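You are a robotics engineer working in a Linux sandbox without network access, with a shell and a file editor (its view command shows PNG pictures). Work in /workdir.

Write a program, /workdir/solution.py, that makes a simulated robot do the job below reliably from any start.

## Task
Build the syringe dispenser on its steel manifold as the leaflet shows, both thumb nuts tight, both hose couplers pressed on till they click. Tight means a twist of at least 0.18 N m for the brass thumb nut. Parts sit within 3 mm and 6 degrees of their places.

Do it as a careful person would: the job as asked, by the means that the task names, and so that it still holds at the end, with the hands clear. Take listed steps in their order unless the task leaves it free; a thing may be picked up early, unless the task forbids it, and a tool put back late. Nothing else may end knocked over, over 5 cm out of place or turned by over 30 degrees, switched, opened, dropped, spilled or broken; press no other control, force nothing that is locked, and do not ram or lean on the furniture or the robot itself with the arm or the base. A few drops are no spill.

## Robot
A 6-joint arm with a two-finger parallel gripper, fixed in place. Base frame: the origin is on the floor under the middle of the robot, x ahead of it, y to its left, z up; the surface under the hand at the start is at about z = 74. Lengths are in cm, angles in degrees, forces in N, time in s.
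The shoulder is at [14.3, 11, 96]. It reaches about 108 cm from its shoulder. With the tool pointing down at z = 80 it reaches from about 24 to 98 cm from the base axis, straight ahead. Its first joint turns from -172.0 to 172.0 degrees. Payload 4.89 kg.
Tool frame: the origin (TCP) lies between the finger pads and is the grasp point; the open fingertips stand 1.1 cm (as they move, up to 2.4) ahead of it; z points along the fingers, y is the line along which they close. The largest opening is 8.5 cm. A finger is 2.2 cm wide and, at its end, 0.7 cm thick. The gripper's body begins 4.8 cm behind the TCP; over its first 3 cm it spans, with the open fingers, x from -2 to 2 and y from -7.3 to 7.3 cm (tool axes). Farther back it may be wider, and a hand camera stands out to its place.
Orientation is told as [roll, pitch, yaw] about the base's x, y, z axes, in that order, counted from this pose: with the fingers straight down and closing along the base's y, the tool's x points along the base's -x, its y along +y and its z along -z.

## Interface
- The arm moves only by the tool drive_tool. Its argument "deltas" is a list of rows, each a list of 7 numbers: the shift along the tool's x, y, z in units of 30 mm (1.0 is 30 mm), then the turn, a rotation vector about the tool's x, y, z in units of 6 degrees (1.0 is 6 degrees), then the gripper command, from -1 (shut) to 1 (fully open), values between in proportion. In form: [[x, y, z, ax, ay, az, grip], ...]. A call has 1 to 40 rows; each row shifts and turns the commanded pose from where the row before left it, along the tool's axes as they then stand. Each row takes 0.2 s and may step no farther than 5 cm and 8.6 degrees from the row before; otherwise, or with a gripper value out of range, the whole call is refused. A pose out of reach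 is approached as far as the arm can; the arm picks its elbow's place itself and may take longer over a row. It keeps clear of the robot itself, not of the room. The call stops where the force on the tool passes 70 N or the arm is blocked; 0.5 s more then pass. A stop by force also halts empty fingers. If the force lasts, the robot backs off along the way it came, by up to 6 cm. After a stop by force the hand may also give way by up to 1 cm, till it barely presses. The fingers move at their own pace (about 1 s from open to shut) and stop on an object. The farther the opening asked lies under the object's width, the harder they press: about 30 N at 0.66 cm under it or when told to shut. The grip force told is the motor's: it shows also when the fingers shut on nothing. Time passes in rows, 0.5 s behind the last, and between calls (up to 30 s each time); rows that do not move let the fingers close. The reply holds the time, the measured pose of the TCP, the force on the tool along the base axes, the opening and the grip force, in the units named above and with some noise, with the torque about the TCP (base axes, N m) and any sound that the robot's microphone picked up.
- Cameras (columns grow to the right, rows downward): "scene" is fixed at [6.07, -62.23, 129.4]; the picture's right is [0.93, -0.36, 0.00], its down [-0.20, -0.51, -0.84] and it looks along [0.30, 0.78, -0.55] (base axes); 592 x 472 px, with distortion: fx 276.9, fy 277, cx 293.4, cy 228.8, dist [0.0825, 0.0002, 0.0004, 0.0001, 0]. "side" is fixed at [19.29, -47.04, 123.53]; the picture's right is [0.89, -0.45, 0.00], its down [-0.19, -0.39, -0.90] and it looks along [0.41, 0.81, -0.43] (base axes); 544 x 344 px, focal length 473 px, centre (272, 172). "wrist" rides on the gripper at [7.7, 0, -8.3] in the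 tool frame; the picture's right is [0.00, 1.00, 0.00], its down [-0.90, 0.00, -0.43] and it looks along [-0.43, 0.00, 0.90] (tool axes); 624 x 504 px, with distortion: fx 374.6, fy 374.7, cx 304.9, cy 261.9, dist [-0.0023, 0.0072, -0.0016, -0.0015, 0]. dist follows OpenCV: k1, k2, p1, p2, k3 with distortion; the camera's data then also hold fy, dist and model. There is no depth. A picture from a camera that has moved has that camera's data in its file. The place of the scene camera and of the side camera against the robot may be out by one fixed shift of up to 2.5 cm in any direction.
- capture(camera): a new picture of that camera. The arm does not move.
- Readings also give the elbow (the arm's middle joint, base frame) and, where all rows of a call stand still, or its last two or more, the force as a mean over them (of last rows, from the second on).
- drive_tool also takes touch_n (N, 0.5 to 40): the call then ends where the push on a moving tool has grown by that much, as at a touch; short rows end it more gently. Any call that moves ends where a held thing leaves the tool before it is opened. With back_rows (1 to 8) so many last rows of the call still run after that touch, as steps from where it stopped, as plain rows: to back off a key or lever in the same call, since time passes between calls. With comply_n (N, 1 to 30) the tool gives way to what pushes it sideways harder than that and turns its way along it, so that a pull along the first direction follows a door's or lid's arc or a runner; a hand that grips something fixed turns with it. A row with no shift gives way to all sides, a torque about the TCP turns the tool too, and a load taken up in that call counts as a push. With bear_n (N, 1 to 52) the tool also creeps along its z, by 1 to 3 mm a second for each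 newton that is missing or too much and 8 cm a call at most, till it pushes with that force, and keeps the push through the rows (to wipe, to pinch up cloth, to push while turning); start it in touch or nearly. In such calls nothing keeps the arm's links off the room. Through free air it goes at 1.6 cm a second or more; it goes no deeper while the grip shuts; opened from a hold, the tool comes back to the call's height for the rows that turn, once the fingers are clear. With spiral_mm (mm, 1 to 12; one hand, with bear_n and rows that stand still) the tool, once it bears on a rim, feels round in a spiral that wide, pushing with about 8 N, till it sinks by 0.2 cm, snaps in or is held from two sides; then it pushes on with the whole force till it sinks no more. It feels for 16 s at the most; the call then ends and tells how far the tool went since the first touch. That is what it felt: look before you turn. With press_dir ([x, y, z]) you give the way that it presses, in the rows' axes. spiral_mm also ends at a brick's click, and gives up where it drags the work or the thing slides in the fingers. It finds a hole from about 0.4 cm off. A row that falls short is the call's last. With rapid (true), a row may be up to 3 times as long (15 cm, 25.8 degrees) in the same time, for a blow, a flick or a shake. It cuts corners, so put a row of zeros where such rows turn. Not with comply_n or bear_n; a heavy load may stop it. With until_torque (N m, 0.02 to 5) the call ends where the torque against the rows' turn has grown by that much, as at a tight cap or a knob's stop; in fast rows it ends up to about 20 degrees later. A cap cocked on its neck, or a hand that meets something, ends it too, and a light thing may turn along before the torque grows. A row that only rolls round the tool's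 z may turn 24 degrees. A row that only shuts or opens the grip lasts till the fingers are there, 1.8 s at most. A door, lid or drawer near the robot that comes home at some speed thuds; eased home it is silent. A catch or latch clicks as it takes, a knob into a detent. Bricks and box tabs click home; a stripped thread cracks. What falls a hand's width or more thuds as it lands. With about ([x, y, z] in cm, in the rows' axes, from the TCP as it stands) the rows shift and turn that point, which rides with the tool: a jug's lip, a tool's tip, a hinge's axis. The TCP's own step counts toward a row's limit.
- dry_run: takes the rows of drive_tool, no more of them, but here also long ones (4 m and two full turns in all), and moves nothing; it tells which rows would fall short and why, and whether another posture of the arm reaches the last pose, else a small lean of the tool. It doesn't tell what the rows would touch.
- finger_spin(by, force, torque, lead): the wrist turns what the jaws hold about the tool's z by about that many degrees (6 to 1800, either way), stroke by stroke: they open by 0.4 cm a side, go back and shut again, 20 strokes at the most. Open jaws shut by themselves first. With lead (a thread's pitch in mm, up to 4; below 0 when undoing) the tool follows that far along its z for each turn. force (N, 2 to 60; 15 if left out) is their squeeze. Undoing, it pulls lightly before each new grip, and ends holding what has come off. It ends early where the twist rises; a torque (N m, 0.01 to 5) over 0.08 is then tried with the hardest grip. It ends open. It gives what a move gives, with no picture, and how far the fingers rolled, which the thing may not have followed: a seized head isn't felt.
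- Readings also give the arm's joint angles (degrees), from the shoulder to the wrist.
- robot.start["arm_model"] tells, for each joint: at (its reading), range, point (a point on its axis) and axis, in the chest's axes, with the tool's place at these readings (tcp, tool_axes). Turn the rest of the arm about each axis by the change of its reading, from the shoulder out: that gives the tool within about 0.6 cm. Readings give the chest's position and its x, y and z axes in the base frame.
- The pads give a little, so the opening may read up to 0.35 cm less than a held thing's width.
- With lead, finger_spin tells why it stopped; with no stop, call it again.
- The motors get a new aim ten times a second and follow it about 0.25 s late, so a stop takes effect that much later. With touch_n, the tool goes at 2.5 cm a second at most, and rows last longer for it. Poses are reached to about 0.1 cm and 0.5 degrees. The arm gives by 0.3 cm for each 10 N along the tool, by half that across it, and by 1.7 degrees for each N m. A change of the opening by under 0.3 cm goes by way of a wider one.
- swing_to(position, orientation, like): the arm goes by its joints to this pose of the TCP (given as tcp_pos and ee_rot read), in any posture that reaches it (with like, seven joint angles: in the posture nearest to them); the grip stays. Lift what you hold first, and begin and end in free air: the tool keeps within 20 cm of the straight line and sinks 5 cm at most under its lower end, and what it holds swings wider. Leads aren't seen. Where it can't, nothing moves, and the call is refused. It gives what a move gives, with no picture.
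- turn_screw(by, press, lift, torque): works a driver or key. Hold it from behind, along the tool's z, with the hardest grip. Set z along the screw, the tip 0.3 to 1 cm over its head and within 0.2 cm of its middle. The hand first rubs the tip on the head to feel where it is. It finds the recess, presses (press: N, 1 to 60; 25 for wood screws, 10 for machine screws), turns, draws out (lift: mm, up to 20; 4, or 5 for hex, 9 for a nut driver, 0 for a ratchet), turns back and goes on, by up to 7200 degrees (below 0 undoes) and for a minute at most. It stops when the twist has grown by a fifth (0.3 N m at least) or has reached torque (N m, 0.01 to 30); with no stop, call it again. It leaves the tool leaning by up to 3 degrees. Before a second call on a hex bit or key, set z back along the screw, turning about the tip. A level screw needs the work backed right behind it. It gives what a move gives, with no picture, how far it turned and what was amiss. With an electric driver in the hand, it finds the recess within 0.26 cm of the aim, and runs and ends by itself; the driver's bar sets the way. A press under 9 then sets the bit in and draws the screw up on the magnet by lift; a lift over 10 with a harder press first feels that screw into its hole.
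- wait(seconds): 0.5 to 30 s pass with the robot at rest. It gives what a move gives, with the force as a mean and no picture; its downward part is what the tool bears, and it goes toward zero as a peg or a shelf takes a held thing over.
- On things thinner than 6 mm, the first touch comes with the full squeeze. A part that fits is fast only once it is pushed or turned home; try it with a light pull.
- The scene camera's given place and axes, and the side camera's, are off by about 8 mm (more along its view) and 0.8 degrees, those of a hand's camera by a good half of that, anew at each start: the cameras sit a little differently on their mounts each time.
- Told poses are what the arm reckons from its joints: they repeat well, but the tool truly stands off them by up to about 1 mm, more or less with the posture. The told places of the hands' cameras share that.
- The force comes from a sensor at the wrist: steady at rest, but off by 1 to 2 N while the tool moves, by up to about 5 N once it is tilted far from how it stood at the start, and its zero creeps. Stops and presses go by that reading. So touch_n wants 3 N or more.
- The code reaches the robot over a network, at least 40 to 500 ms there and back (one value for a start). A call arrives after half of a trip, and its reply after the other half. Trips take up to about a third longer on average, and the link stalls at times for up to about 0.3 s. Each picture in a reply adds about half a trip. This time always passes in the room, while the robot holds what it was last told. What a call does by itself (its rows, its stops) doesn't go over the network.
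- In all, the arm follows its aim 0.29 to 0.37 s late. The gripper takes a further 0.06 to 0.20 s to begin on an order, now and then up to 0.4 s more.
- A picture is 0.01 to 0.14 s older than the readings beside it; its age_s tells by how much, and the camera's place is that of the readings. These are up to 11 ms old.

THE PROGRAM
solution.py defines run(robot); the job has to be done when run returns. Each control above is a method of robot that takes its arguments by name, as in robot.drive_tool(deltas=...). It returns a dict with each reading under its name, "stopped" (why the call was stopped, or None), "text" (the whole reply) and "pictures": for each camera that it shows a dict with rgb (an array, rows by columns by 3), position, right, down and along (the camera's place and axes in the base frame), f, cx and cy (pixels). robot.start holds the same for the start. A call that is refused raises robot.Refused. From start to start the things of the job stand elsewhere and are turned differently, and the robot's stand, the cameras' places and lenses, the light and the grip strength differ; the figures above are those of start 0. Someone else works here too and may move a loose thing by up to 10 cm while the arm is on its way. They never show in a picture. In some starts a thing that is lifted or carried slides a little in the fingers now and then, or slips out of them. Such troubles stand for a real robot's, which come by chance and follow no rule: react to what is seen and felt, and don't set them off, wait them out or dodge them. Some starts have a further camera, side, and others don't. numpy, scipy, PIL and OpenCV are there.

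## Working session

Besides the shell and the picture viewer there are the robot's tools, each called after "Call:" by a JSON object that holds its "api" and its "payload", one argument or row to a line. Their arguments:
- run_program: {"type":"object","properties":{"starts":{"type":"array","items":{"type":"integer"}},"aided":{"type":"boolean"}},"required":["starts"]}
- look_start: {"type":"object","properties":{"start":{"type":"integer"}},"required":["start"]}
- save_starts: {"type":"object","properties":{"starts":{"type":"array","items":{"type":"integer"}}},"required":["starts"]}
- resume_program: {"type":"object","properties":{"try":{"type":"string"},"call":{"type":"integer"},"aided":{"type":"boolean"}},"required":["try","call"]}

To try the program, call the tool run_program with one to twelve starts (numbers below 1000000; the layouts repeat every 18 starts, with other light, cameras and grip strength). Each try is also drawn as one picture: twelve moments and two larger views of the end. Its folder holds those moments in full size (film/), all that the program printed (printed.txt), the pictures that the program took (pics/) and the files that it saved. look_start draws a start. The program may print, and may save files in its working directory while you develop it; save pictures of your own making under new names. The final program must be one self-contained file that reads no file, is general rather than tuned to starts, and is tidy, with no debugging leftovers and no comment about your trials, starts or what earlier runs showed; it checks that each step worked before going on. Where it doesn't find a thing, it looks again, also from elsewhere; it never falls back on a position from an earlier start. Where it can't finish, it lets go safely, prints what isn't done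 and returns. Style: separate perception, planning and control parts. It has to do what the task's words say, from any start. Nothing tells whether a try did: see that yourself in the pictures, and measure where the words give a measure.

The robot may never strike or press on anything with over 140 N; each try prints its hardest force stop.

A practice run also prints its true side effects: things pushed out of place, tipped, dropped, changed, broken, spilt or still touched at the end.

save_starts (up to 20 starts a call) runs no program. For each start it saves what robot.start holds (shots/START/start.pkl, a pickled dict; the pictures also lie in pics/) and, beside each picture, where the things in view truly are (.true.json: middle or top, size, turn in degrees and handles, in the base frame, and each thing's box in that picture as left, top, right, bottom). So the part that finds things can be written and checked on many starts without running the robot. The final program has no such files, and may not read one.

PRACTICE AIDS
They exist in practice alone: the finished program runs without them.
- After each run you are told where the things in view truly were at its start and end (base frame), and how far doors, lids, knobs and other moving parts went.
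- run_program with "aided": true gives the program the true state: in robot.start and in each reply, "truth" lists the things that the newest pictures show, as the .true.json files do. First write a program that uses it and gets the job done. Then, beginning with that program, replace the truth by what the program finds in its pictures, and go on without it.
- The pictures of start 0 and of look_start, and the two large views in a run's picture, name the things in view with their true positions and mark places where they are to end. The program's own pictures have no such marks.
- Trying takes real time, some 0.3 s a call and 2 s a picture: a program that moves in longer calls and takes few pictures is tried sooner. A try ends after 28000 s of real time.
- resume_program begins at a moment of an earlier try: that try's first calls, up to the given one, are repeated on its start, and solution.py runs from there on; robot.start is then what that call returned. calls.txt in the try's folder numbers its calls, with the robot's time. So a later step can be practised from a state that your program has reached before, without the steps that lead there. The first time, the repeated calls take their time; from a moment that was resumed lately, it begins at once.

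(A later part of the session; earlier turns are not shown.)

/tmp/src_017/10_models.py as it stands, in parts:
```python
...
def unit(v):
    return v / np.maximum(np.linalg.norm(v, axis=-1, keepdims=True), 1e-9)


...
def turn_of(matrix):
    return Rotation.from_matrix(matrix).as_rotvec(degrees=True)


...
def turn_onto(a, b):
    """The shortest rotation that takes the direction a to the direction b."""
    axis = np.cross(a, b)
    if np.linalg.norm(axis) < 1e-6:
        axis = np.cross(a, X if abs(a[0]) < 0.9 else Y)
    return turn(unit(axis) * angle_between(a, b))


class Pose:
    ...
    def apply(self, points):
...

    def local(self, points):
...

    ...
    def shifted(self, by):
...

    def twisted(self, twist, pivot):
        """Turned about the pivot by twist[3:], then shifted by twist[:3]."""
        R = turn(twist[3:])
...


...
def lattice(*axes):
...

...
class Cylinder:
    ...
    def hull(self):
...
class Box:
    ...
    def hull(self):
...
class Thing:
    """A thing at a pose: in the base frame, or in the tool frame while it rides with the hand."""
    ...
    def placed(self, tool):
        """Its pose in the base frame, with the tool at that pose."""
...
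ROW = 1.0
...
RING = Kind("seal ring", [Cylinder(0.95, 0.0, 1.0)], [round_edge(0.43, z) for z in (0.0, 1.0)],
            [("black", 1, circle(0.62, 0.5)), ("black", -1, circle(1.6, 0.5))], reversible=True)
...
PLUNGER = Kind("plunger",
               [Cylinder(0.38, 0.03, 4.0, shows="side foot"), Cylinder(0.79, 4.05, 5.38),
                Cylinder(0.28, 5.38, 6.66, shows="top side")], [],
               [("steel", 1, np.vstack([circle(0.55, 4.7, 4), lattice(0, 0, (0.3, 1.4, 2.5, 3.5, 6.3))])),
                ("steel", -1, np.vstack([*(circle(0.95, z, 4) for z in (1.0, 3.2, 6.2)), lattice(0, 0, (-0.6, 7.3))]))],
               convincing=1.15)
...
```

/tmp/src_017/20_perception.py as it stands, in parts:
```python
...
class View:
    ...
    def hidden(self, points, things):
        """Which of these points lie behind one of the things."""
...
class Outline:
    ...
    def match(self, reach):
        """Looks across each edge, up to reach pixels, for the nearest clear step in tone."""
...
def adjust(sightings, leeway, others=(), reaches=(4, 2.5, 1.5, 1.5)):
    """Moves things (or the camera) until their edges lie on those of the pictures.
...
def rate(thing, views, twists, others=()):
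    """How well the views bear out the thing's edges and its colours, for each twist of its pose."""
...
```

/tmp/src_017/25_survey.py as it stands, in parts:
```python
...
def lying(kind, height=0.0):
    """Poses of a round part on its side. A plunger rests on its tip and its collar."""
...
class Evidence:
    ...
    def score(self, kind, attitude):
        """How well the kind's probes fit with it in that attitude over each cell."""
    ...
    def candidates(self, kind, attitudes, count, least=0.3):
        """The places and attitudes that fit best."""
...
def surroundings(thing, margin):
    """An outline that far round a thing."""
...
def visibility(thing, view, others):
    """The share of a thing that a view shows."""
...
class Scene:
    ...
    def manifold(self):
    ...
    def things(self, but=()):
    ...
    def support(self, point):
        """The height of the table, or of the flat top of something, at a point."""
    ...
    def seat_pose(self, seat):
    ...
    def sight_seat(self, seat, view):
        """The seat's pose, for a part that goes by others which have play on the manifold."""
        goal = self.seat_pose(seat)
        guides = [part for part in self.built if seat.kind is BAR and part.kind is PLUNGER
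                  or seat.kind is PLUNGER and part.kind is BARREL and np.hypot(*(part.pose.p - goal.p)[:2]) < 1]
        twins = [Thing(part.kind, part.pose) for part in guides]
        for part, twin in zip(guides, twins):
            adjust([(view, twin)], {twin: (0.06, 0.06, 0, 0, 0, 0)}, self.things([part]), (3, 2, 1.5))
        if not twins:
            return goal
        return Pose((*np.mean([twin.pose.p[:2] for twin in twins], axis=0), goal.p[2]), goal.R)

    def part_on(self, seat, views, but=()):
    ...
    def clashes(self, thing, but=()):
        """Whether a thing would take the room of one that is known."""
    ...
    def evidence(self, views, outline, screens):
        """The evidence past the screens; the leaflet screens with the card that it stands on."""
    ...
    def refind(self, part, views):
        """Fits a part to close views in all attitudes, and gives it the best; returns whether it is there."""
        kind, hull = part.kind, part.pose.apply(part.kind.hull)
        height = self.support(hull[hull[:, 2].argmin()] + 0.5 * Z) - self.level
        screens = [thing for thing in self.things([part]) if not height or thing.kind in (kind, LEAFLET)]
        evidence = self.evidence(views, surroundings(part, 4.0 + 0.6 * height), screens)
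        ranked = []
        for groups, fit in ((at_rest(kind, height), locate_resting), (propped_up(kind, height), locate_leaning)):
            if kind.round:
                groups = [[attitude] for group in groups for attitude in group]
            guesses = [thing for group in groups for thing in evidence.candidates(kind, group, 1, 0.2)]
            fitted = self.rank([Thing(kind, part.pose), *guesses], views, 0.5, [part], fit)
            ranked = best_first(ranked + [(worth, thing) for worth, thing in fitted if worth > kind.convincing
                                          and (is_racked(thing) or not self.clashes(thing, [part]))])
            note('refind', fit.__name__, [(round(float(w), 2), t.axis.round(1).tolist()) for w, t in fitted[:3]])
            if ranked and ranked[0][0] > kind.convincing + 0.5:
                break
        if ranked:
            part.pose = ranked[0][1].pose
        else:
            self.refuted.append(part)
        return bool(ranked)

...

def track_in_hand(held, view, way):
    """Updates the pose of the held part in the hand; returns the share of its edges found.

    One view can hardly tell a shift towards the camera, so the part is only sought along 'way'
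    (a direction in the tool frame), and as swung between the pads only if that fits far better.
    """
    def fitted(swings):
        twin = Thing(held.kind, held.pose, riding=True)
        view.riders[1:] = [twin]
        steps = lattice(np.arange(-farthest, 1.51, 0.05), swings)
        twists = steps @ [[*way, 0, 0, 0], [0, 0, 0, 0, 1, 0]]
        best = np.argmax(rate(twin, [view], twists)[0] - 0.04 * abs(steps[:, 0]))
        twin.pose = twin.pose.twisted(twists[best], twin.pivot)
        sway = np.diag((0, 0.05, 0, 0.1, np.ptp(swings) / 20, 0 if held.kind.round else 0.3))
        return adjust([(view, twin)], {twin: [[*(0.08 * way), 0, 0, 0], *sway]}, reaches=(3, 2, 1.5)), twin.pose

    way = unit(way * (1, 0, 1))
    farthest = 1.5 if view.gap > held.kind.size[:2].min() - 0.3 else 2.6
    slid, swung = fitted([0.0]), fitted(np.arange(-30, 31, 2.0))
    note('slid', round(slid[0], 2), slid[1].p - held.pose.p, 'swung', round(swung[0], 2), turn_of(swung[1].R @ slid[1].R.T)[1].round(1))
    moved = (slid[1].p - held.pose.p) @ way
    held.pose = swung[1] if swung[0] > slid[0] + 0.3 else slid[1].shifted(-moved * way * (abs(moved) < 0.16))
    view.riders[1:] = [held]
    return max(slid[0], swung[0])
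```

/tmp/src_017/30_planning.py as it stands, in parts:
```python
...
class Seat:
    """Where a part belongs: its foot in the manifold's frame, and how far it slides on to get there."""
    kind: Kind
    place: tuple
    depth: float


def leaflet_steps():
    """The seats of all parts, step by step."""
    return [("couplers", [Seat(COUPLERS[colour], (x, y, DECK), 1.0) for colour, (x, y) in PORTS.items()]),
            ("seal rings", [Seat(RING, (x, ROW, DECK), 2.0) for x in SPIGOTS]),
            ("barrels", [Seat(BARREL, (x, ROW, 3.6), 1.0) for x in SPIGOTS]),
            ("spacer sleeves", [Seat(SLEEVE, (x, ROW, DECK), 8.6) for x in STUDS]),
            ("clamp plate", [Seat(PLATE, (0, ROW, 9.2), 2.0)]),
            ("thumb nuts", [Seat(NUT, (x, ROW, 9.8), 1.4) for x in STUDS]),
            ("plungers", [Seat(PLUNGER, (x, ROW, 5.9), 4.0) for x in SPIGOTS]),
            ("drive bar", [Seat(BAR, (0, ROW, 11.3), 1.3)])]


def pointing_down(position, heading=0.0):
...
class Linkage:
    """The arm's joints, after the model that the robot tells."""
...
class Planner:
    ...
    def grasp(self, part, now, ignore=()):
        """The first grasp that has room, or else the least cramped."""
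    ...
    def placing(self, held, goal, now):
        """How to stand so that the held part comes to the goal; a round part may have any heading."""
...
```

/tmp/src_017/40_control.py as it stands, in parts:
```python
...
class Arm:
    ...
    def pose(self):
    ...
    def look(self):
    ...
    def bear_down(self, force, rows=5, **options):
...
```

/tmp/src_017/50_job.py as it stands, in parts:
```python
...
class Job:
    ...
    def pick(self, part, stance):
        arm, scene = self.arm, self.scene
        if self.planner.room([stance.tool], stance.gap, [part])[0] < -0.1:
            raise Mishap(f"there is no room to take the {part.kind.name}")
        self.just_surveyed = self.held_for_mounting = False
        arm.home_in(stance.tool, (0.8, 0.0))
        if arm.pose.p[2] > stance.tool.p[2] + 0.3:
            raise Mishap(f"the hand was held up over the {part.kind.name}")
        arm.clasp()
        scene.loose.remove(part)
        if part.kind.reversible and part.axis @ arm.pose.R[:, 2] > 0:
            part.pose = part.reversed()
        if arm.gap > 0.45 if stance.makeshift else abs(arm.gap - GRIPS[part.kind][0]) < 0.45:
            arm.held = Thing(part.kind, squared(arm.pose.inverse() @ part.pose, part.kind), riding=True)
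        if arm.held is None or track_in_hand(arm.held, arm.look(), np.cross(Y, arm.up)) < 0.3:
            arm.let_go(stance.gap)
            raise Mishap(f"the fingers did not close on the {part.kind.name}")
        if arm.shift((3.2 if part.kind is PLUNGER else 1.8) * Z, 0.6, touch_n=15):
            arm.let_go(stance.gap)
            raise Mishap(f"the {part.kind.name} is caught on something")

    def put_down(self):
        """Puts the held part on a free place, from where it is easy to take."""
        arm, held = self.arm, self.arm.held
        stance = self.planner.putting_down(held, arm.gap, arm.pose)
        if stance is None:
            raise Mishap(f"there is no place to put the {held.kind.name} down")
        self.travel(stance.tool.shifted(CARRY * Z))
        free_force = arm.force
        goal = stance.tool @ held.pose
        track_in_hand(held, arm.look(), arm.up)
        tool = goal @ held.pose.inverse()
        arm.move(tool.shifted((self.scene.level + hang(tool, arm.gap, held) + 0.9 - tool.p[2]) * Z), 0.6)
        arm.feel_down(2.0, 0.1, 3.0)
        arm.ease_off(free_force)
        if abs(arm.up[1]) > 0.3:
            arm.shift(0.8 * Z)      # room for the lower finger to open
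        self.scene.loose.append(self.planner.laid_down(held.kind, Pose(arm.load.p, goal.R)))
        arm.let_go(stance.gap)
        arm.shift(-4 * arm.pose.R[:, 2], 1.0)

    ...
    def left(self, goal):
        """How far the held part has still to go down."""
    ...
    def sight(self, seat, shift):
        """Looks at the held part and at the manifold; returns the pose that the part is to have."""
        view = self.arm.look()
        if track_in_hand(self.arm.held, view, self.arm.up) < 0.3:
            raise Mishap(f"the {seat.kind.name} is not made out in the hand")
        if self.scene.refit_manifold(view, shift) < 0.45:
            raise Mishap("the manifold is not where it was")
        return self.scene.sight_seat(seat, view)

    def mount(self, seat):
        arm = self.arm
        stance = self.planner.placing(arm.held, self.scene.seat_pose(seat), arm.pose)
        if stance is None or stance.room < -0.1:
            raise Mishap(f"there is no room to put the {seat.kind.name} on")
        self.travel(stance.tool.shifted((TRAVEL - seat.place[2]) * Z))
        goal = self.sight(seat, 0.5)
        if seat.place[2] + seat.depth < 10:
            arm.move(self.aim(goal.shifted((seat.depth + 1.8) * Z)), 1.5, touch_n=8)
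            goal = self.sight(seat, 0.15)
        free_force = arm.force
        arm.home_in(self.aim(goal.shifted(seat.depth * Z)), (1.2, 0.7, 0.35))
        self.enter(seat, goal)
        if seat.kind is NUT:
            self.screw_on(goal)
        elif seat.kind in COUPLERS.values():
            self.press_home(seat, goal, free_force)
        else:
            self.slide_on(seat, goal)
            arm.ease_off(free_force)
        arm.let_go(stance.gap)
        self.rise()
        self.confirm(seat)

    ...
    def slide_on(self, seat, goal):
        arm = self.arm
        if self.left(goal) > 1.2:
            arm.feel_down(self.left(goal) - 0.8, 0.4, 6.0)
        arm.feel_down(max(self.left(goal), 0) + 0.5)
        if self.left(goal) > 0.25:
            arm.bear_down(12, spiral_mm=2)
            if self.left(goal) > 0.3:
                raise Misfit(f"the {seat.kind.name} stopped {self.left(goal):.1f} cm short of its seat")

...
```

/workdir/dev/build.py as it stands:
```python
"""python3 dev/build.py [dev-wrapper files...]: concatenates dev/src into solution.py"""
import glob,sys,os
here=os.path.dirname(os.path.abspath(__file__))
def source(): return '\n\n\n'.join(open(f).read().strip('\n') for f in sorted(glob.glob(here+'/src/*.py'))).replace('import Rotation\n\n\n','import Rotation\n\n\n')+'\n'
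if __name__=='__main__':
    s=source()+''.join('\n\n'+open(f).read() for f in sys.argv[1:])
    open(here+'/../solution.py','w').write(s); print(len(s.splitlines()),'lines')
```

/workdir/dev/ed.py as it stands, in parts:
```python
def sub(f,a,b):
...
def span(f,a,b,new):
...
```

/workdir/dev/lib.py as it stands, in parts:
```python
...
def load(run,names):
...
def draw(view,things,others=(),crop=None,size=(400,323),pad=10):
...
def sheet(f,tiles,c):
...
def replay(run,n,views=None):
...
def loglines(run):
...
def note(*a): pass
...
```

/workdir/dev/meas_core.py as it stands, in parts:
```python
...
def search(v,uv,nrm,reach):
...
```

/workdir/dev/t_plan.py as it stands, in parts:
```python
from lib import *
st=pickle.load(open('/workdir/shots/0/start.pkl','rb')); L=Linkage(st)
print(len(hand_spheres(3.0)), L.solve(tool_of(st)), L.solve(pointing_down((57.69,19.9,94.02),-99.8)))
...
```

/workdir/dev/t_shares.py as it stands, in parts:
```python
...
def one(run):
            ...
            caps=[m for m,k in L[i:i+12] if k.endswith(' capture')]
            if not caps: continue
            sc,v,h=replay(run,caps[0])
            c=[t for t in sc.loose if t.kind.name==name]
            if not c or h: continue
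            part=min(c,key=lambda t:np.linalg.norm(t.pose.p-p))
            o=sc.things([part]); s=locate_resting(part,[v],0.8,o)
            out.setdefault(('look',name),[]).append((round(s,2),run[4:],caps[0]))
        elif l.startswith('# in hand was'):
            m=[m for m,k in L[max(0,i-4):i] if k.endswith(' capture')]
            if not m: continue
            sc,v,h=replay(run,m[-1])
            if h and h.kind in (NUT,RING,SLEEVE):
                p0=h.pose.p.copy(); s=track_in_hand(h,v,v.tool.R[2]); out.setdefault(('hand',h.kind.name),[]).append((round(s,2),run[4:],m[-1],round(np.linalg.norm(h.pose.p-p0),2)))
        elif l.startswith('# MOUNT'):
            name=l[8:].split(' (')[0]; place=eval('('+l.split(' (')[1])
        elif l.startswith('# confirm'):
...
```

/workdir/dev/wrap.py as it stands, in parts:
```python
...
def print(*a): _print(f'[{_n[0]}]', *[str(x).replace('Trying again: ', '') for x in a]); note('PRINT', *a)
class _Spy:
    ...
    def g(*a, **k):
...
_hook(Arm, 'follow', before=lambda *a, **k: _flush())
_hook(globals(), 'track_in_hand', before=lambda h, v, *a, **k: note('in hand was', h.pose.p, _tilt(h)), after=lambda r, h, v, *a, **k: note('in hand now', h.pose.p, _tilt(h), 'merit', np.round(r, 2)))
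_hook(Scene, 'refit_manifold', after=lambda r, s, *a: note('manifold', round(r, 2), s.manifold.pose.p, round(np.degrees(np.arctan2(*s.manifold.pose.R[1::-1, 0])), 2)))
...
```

View /tmp/a.png

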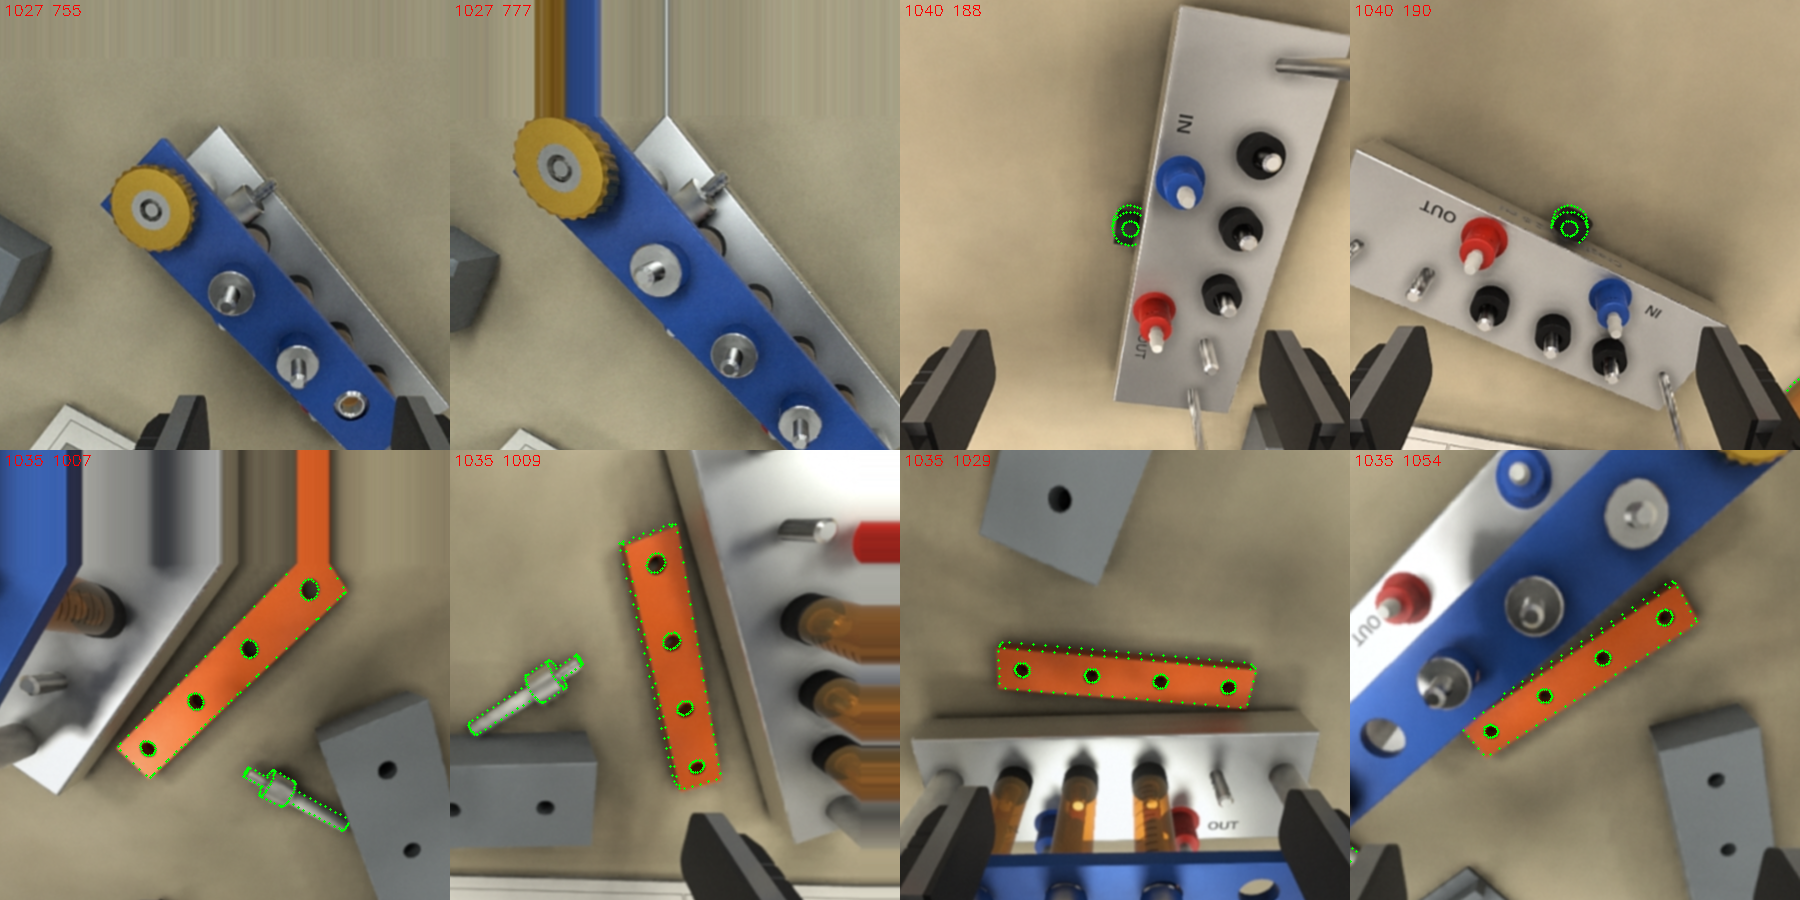

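```bash
cd /workdir/dev; cat > t_tmp.py <<'E'
from lib import *
run='017_start1040'
R=[replay(run,n) for n in (188,190,192)]; V=[r[1] for r in R]; sc=R[-1][0]
part=[t for t in sc.loose if t.kind is RING][0]; others=sc.things([part])
m=sc.manifold.pose; print(m.local((58.8,12.5,74.8)))
ax=m.R[:,1]; Rr=turn_onto(Z,ax); t=Thing(RING,Pose(np.array((58.85,12.5,74.85))-0.5*ax,Rr))
print(rate(t,V,np.zeros((1,6)),others),[visibility(t,v,others) for v in V])
sh=adjust([(v,t) for v in V],{t:(0.1,0.1,0.1,2,2,2)},others); print(sh,t.middle,t.axis,rate(t,V,np.zeros((1,6)),others), sc.clashes(t,[part]))
sheet('/tmp/a.png',[draw(v,[t],others,True,(400,400),25) for v in V],3)
ev=sc.evidence(V,surroundings(part,4.0),others)
for a in lying(RING)[::2]:
    c=ev.candidates(RING,[a],1,0.0)
    if c: print(c[0].axis,c[0].middle, ev.score(RING,a).max().round(2))
P=Planner(sc,Linkage(pickle.load(open('/workdir/shots/0/start.pkl','rb')))); part.pose=t.pose; g=P.grasp(part,pointing_down((60,0,100))); print(g.room,g.makeshift)
E
python3 t_tmp.py
```

```text
[-0.42 -4.38  0.87]
(array([0.69]), array([0.78])) [np.float64(1.0), np.float64(1.0), np.float64(0.6666666666666666)]
0.92077905 [58.79 12.37 74.89] [ 0.96 -0.28  0.  ] (array([0.77]), array([0.81])) False
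[1. 0. 0.] [58.31 12.1  74.88] 0.7
[0.94 0.34 0.  ] [58.91 12.7  74.88] 0.63
[0.77 0.64 0.  ] [58.61 12.1  74.88] 0.59
[0.5  0.87 0.  ] [58.31 12.1  74.88] 0.53
[0.17 0.98 0.  ] [58.91 13.   74.88] 0.69
[-0.17  0.98  0.  ] [58.91 13.   74.88] 0.65
[-0.5   0.87  0.  ] [58.61 12.1  74.88] 0.63
[-0.77  0.64  0.  ] [58.61 12.7  74.88] 0.59
[-0.94  0.34  0.  ] [58.61 12.7  74.88] 0.62
[-1.  0.  0.] [58.31 12.1  74.88] 0.7
[-0.94 -0.34  0.  ] [58.91 12.7  74.88] 0.63
[-0.77 -0.64  0.  ] [58.61 12.1  74.88] 0.59
[-0.5  -0.87  0.  ] [58.31 12.1  74.88] 0.53
[-0.17 -0.98  0.  ] [58.91 13.   74.88] 0.69
[ 0.17 -0.98  0.  ] [58.91 13.   74.88] 0.65
[ 0.5  -0.87  0.  ] [58.61 12.1  74.88] 0.63
[ 0.77 -0.64  0.  ] [58.61 12.7  74.88] 0.59
[ 0.94 -0.34  0.  ] [58.61 12.7  74.88] 0.62
0.5554046692190556 True
```

View /tmp/a.png

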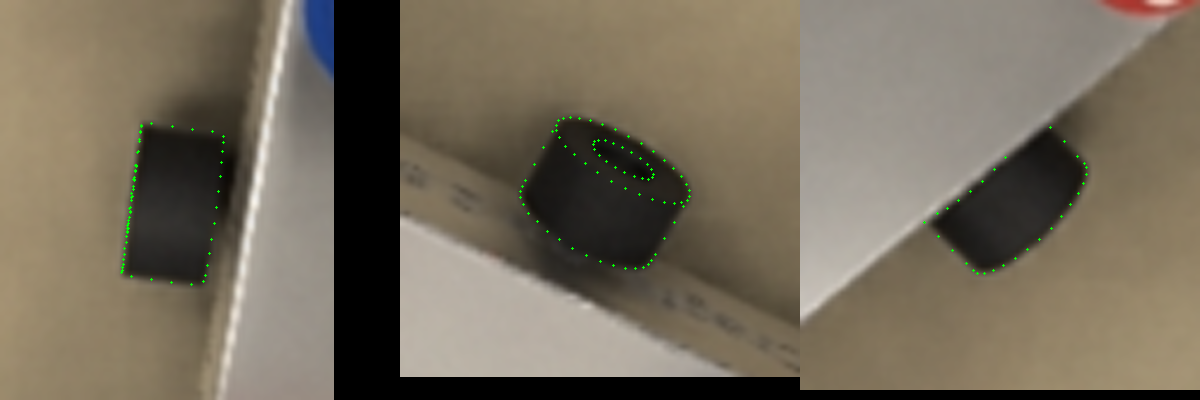

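```bash
cd /workdir/dev; python3 - <<'E'
from ed import *
sub('25_survey.py','''        height = self.support(hull[hull[:, 2].argmin()] + 0.5 * Z) - self.level
''','''        tops = np.array([self.level, *map(self.support, hull)])
        height = tops[abs(tops - hull[:, 2].min()).argmin()] - self.level
''')
sub('25_survey.py','''        twins = [Thing(part.kind, part.pose) for part in guides]
        for part, twin in zip(guides, twins):
            adjust([(view, twin)], {twin: (0.06, 0.06, 0, 0, 0, 0)}, self.things([part]), (3, 2, 1.5))
        if not twins:
            return goal
        return Pose((*np.mean([twin.pose.p[:2] for twin in twins], axis=0), goal.p[2]), goal.R)
''','''        for part in guides:
            twin = Thing(part.kind, part.pose)
            adjust([(view, twin)], {twin: (0.06, 0.06, 0, 0, 0, 0)}, self.things([part]), (3, 2, 1.5))
            goal = goal.shifted((twin.pose.p - part.pose.p) / len(guides))
        return goal
''')
span('25_survey.py','def track_in_hand(',None,'''def track_in_hand(held, view, way, others):
    """Updates the pose of the held part in the hand; returns False if it should be seen there and isn't.

    One view can hardly tell a shift towards the camera, so the part is only sought along 'way'
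    (a direction in the tool frame), and as swung between the pads only if that fits far better.
    """
    def fitted(swings):
        twin = Thing(held.kind, held.pose, riding=True)
        view.riders[1:] = [twin]
        steps = lattice(np.arange(-farthest, 1.51, 0.05), swings)
        twists = steps @ [[*way, 0, 0, 0], [0, 0, 0, 0, 1, 0]]
        best = np.argmax(rate(twin, [view], twists, others)[0] - 0.04 * abs(steps[:, 0]))
        twin.pose = twin.pose.twisted(twists[best], twin.pivot)
        sway = np.diag((0, 0.05, 0, 0.1, np.ptp(swings) / 20, 0 if held.kind.round else 0.3))
        return adjust([(view, twin)], {twin: [[*(0.08 * way), 0, 0, 0], *sway]}, others, (3, 2, 1.5)), twin.pose

    if view.hidden(held.placed(view.tool).apply(held.kind.hull), others).mean() > 0.35:
        return True
    way = unit(way * (1, 0, 1))
    farthest = 1.5 if view.gap > held.kind.size[:2].min() - 0.3 else 2.6
    slid, swung = fitted([0.0]), fitted(np.arange(-30, 31, 2.0))
    note('slid', round(slid[0], 2), slid[1].p - held.pose.p, 'swung', round(swung[0], 2), turn_of(swung[1].R @ slid[1].R.T)[1].round(1))
    moved = (slid[1].p - held.pose.p) @ way
    held.pose = swung[1] if swung[0] > slid[0] + 0.3 else slid[1].shifted(-moved * way * (abs(moved) < 0.16))
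    view.riders[1:] = [held]
    return max(slid[0], swung[0]) > 0.3
''')
sub('50_job.py','track_in_hand(arm.held, arm.look(), np.cross(Y, arm.up)) < 0.3:','not track_in_hand(arm.held, arm.look(), np.cross(Y, arm.up), scene.things()):')
sub('50_job.py','track_in_hand(held, arm.look(), arm.up)','track_in_hand(held, arm.look(), arm.up, self.scene.things())')
sub('50_job.py','if track_in_hand(self.arm.held, view, self.arm.up) < 0.3:','if not track_in_hand(self.arm.held, view, self.arm.up, self.scene.things()):')
sub('30_planning.py','''    """Where a part belongs: its foot in the manifold's frame, and how far it slides on to get there."""
    kind: Kind
    place: tuple
    depth: float
''','''    """Where a part belongs: its foot in the manifold's frame, and how far it slides on to get there.

    fall: the last bit of that way, which it may go by itself where the fingers can't follow
    """
    kind: Kind
    place: tuple
    depth: float
    fall: float = 0.0
''')
sub('30_planning.py','Seat(PLUNGER, (x, ROW, 5.9), 4.0)','Seat(PLUNGER, (x, ROW, 5.9), 4.0, 0.4)')
sub('50_job.py','stance = self.planner.placing(arm.held, self.scene.seat_pose(seat), arm.pose)','stance = self.planner.placing(arm.held, self.scene.seat_pose(seat).shifted(seat.fall * Z), arm.pose)')
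sub('50_job.py','''        if self.left(goal) > 0.25:
            arm.bear_down(12, spiral_mm=2)
            if self.left(goal) > 0.3:''','''        if self.left(goal) > seat.fall + 0.25:
            arm.bear_down(12, spiral_mm=2)
            if self.left(goal) > seat.fall + 0.3:''')
E
cat > t_tmp.py <<'E'
from lib import *
run='017_start1040'
R=[replay(run,n) for n in (188,190,192)]; V=[r[1] for r in R]; sc=R[-1][0]
part=[t for t in sc.loose if t.kind is RING][0]; print(sc.refind(part,V),part.middle,part.axis)
# occlusion share over all in-hand looks
import collections
for run in sorted(os.path.basename(r) for r in glob.glob('/workdir/runs/017_*')):
    out=[]
    for n,l in loglines(run):
        if l.startswith('# in hand was'):
            sc,v,h=replay(run,n)
            s=v.hidden(h.placed(v.tool).apply(h.kind.hull),sc.things()).mean()
            if s>0.05: out.append((n,h.kind.name.split()[-1],round(float(s),2)))
    print(run,collections.Counter((k,s) for n,k,s in out))
E
python3 t_tmp.py
```

```text
True [58.78 12.37 74.89] [-0.95  0.31  0.  ]
017_start1026 Counter({('plunger', 0.17): 4, ('sleeve', 0.5): 2, ('sleeve', 0.08): 1})
017_start1027 Counter({('plunger', 0.17): 4, ('sleeve', 0.08): 1})
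017_start1028 Counter({('plunger', 0.17): 4, ('sleeve', 0.08): 2, ('coupler', 0.07): 1, ('ring', 0.12): 1})
017_start1030 Counter({('plunger', 0.17): 4, ('barrel', 0.19): 1, ('sleeve', 0.5): 1})
017_start1031 Counter({('plunger', 0.17): 4, ('sleeve', 0.08): 2, ('sleeve', 0.5): 1})
017_start1034 Counter({('plunger', 0.17): 4, ('ring', 0.08): 1, ('sleeve', 0.08): 1})
017_start1035 Counter({('plunger', 0.17): 5, ('ring', 1.0): 4, ('ring', 0.83): 2, ('ring', 0.67): 1, ('sleeve', 0.17): 1, ('nut', 0.06): 1})
017_start1038 Counter({('plunger', 0.17): 4, ('barrel', 0.19): 1, ('ring', 0.08): 1})
017_start1039 Counter({('plunger', 0.17): 4, ('sleeve', 0.08): 2, ('ring', 0.12): 1})
017_start1040 Counter({('plunger', 0.17): 4, ('ring', 0.12): 1, ('sleeve', 0.08): 1})
```

```bash
cd /workdir/dev; python3 - <<'E'
from ed import *
sub('25_survey.py','others).mean() > 0.35:','others).mean() > 0.55:')
sub('wrap.py',"'merit', np.round(r, 2))","'ok', r)")
E
cat > t_hand.py <<'E'
import lib
from lib import *
got=[]
lib.note=lambda *a: got.append(a)
import collections
S=collections.defaultdict(list)
for run in sorted(os.path.basename(r) for r in glob.glob('/workdir/runs/%s_*'%sys.argv[1])):
    L=list(loglines(run)); mounted=False
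    for i,(n,l) in enumerate(L):
        if l.startswith('# GRASP'): mounted=False
        if l.startswith(('# MOUNT','# PUT DOWN')): mounted=True
        if l.startswith('# in hand was') and not mounted:
            sc,v,h=replay(run,n); up=v.tool.R[2]; old=h.pose; got.clear()
            ok=track_in_hand(h,v,np.cross(Y,up),sc.things())
            if got:
                g=got[0]; S[h.kind.name].append((g[1],g[4]))
                if not ok or g[4]>g[1]+.2 or max(g[1],g[4])<.45: print(run,n,h.kind.name,ok,g[1:], '| was',L[i+1][1])
for k,v in S.items(): v=np.array(v); print(k,len(v),'slid',np.percentile(v[:,0],[0,10,50]),'max',np.percentile(v.max(1),[0,10,50]))
E
time python3 t_hand.py 017
```

```text
017_start1031 792 drive bar True (np.float32(0.59), array([-0.1, -0. , -0. ]), 'swung', np.float32(0.81), np.float64(-0.8)) | was # slid 0.59 [-0.1 -0.  -0. ] swung 0.81 -0.8
017_start1035 1016 plunger True (np.float32(0.55), array([ 0.1, -0. , -0. ]), 'swung', np.float32(0.77), np.float64(3.6)) | was # slid 0.42 [ 0.1 -0.  -0. ] swung 0.56 3.6
blue coupler 15 slid [0.68 0.7  0.78] max [0.68 0.71 0.79]
red coupler 21 slid [0.59 0.66 0.77] max [0.59 0.66 0.79]
seal ring 51 slid [0.51 0.58 0.68] max [0.52 0.63 0.72]
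barrel 68 slid [0.62 0.65 0.72] max [0.63 0.67 0.73]
spacer sleeve 36 slid [0.52 0.61 0.72] max [0.53 0.63 0.75]
clamp plate 23 slid [0.55 0.6  0.8 ] max [0.58 0.69 0.81]
thumb nut 45 slid [0.47 0.49 0.58] max [0.47 0.52 0.6 ]
plunger 53 slid [0.5  0.6  0.66] max [0.51 0.64 0.69]
drive bar 19 slid [0.48 0.61 0.79] max [0.6  0.8  0.89]
real	0m34.241s
user	0m33.306s
sys	0m1.088s
```

```bash
cd /workdir/runs; grep -h -o -E "stopped[^|]*|heard[^|]*|the forearm[^|]*|REFUSED.*" 017_*/log.txt | sed -E 's/[0-9.]+/N/g' | cut -c1-150 | sort | uniq -c | sort -rn | head -30; grep -H -E "leant|REFUSED|blocked|Traceback" 017_*/log.txt | cut -c1-330 | head; python3 - <<'E'
import re,glob,numpy as np,collections
S=collections.defaultdict(list)
for f in sorted(glob.glob('017_*/log.txt')):
    mx=[]
    for l in open(f):
        m=re.search(r' F\[([^\]]*)\]',l)
        if m and l[0].isdigit():
            F=np.array(eval('['+m.group(1)+']')); 
            if np.linalg.norm(F)>16: mx.append((l.split()[0],round(float(np.linalg.norm(F)))))
        m=re.match(r'\s+# confirm (.*?) ([\d.]+) ([-\d.]+) ',l)
        if m: S[m.group(1)].append(float(m.group(2)))
    print(f[:13],mx[:8], [l.strip() for l in open(f) if '# cpu' in l])
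for k,v in S.items(): print(k,len(v),np.sort(v)[:6])
E
```

```text
    333 stopped in row N: the force on the tool changed by as much as was asked; the commanded pose now lies on the row's line, as far along as the tool got
     47 stopped in row N: it sank and bears again, or is held from two sides; the commanded pose is now the measured one
     20 stopped: the twist at the wrist rose to the torque asked for
     19 heard: snap 
     11 heard: thud
      5 stopped N cm short of its seatN
      3 stopped in row N: the held thing left the tool; the commanded pose is now the measured one
      1 heard: snap
017_start1026 [] ['# cpu 202.347587071']
017_start1027 [] ['# cpu 604.385074102']
017_start1028 [] ['# cpu 149.815354214']
017_start1030 [] ['# cpu 268.475257449']
017_start1031 [] ['# cpu 162.525485922']
017_start1034 [] ['# cpu 159.423291107']
017_start1035 [] ['# cpu 485.486129016']
017_start1038 [] ['# cpu 152.806384202']
017_start1039 [] ['# cpu 247.657331587']
017_start1040 [] ['# cpu 398.468732183']
blue coupler 10 [0.77 0.79 0.8  0.82 0.82 0.85]
red coupler 10 [0.64 0.75 0.79 0.79 0.82 0.82]
seal ring 38 [0.73 0.74 0.75 0.75 0.75 0.76]
barrel 38 [0.7  0.71 0.71 0.72 0.72 0.75]
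spacer sleeve 20 [0.71 0.75 0.76 0.78 0.79 0.81]
clamp plate 10 [0.47 0.78 0.81 0.86 0.88 0.91]
thumb nut 20 [0.74 0.76 0.76 0.77 0.78 0.79]
plunger 37 [0.68 0.72 0.73 0.77 0.77 0.78]
drive bar 7 [0.76 0.84 0.88 0.92 0.94 0.94]
```

```bash
cd /workdir
python3 dev/build.py dev/wrap.py; rm -rf /tmp/src_018; cp -r dev/src /tmp/src_018
```

```text
2073 lines
```

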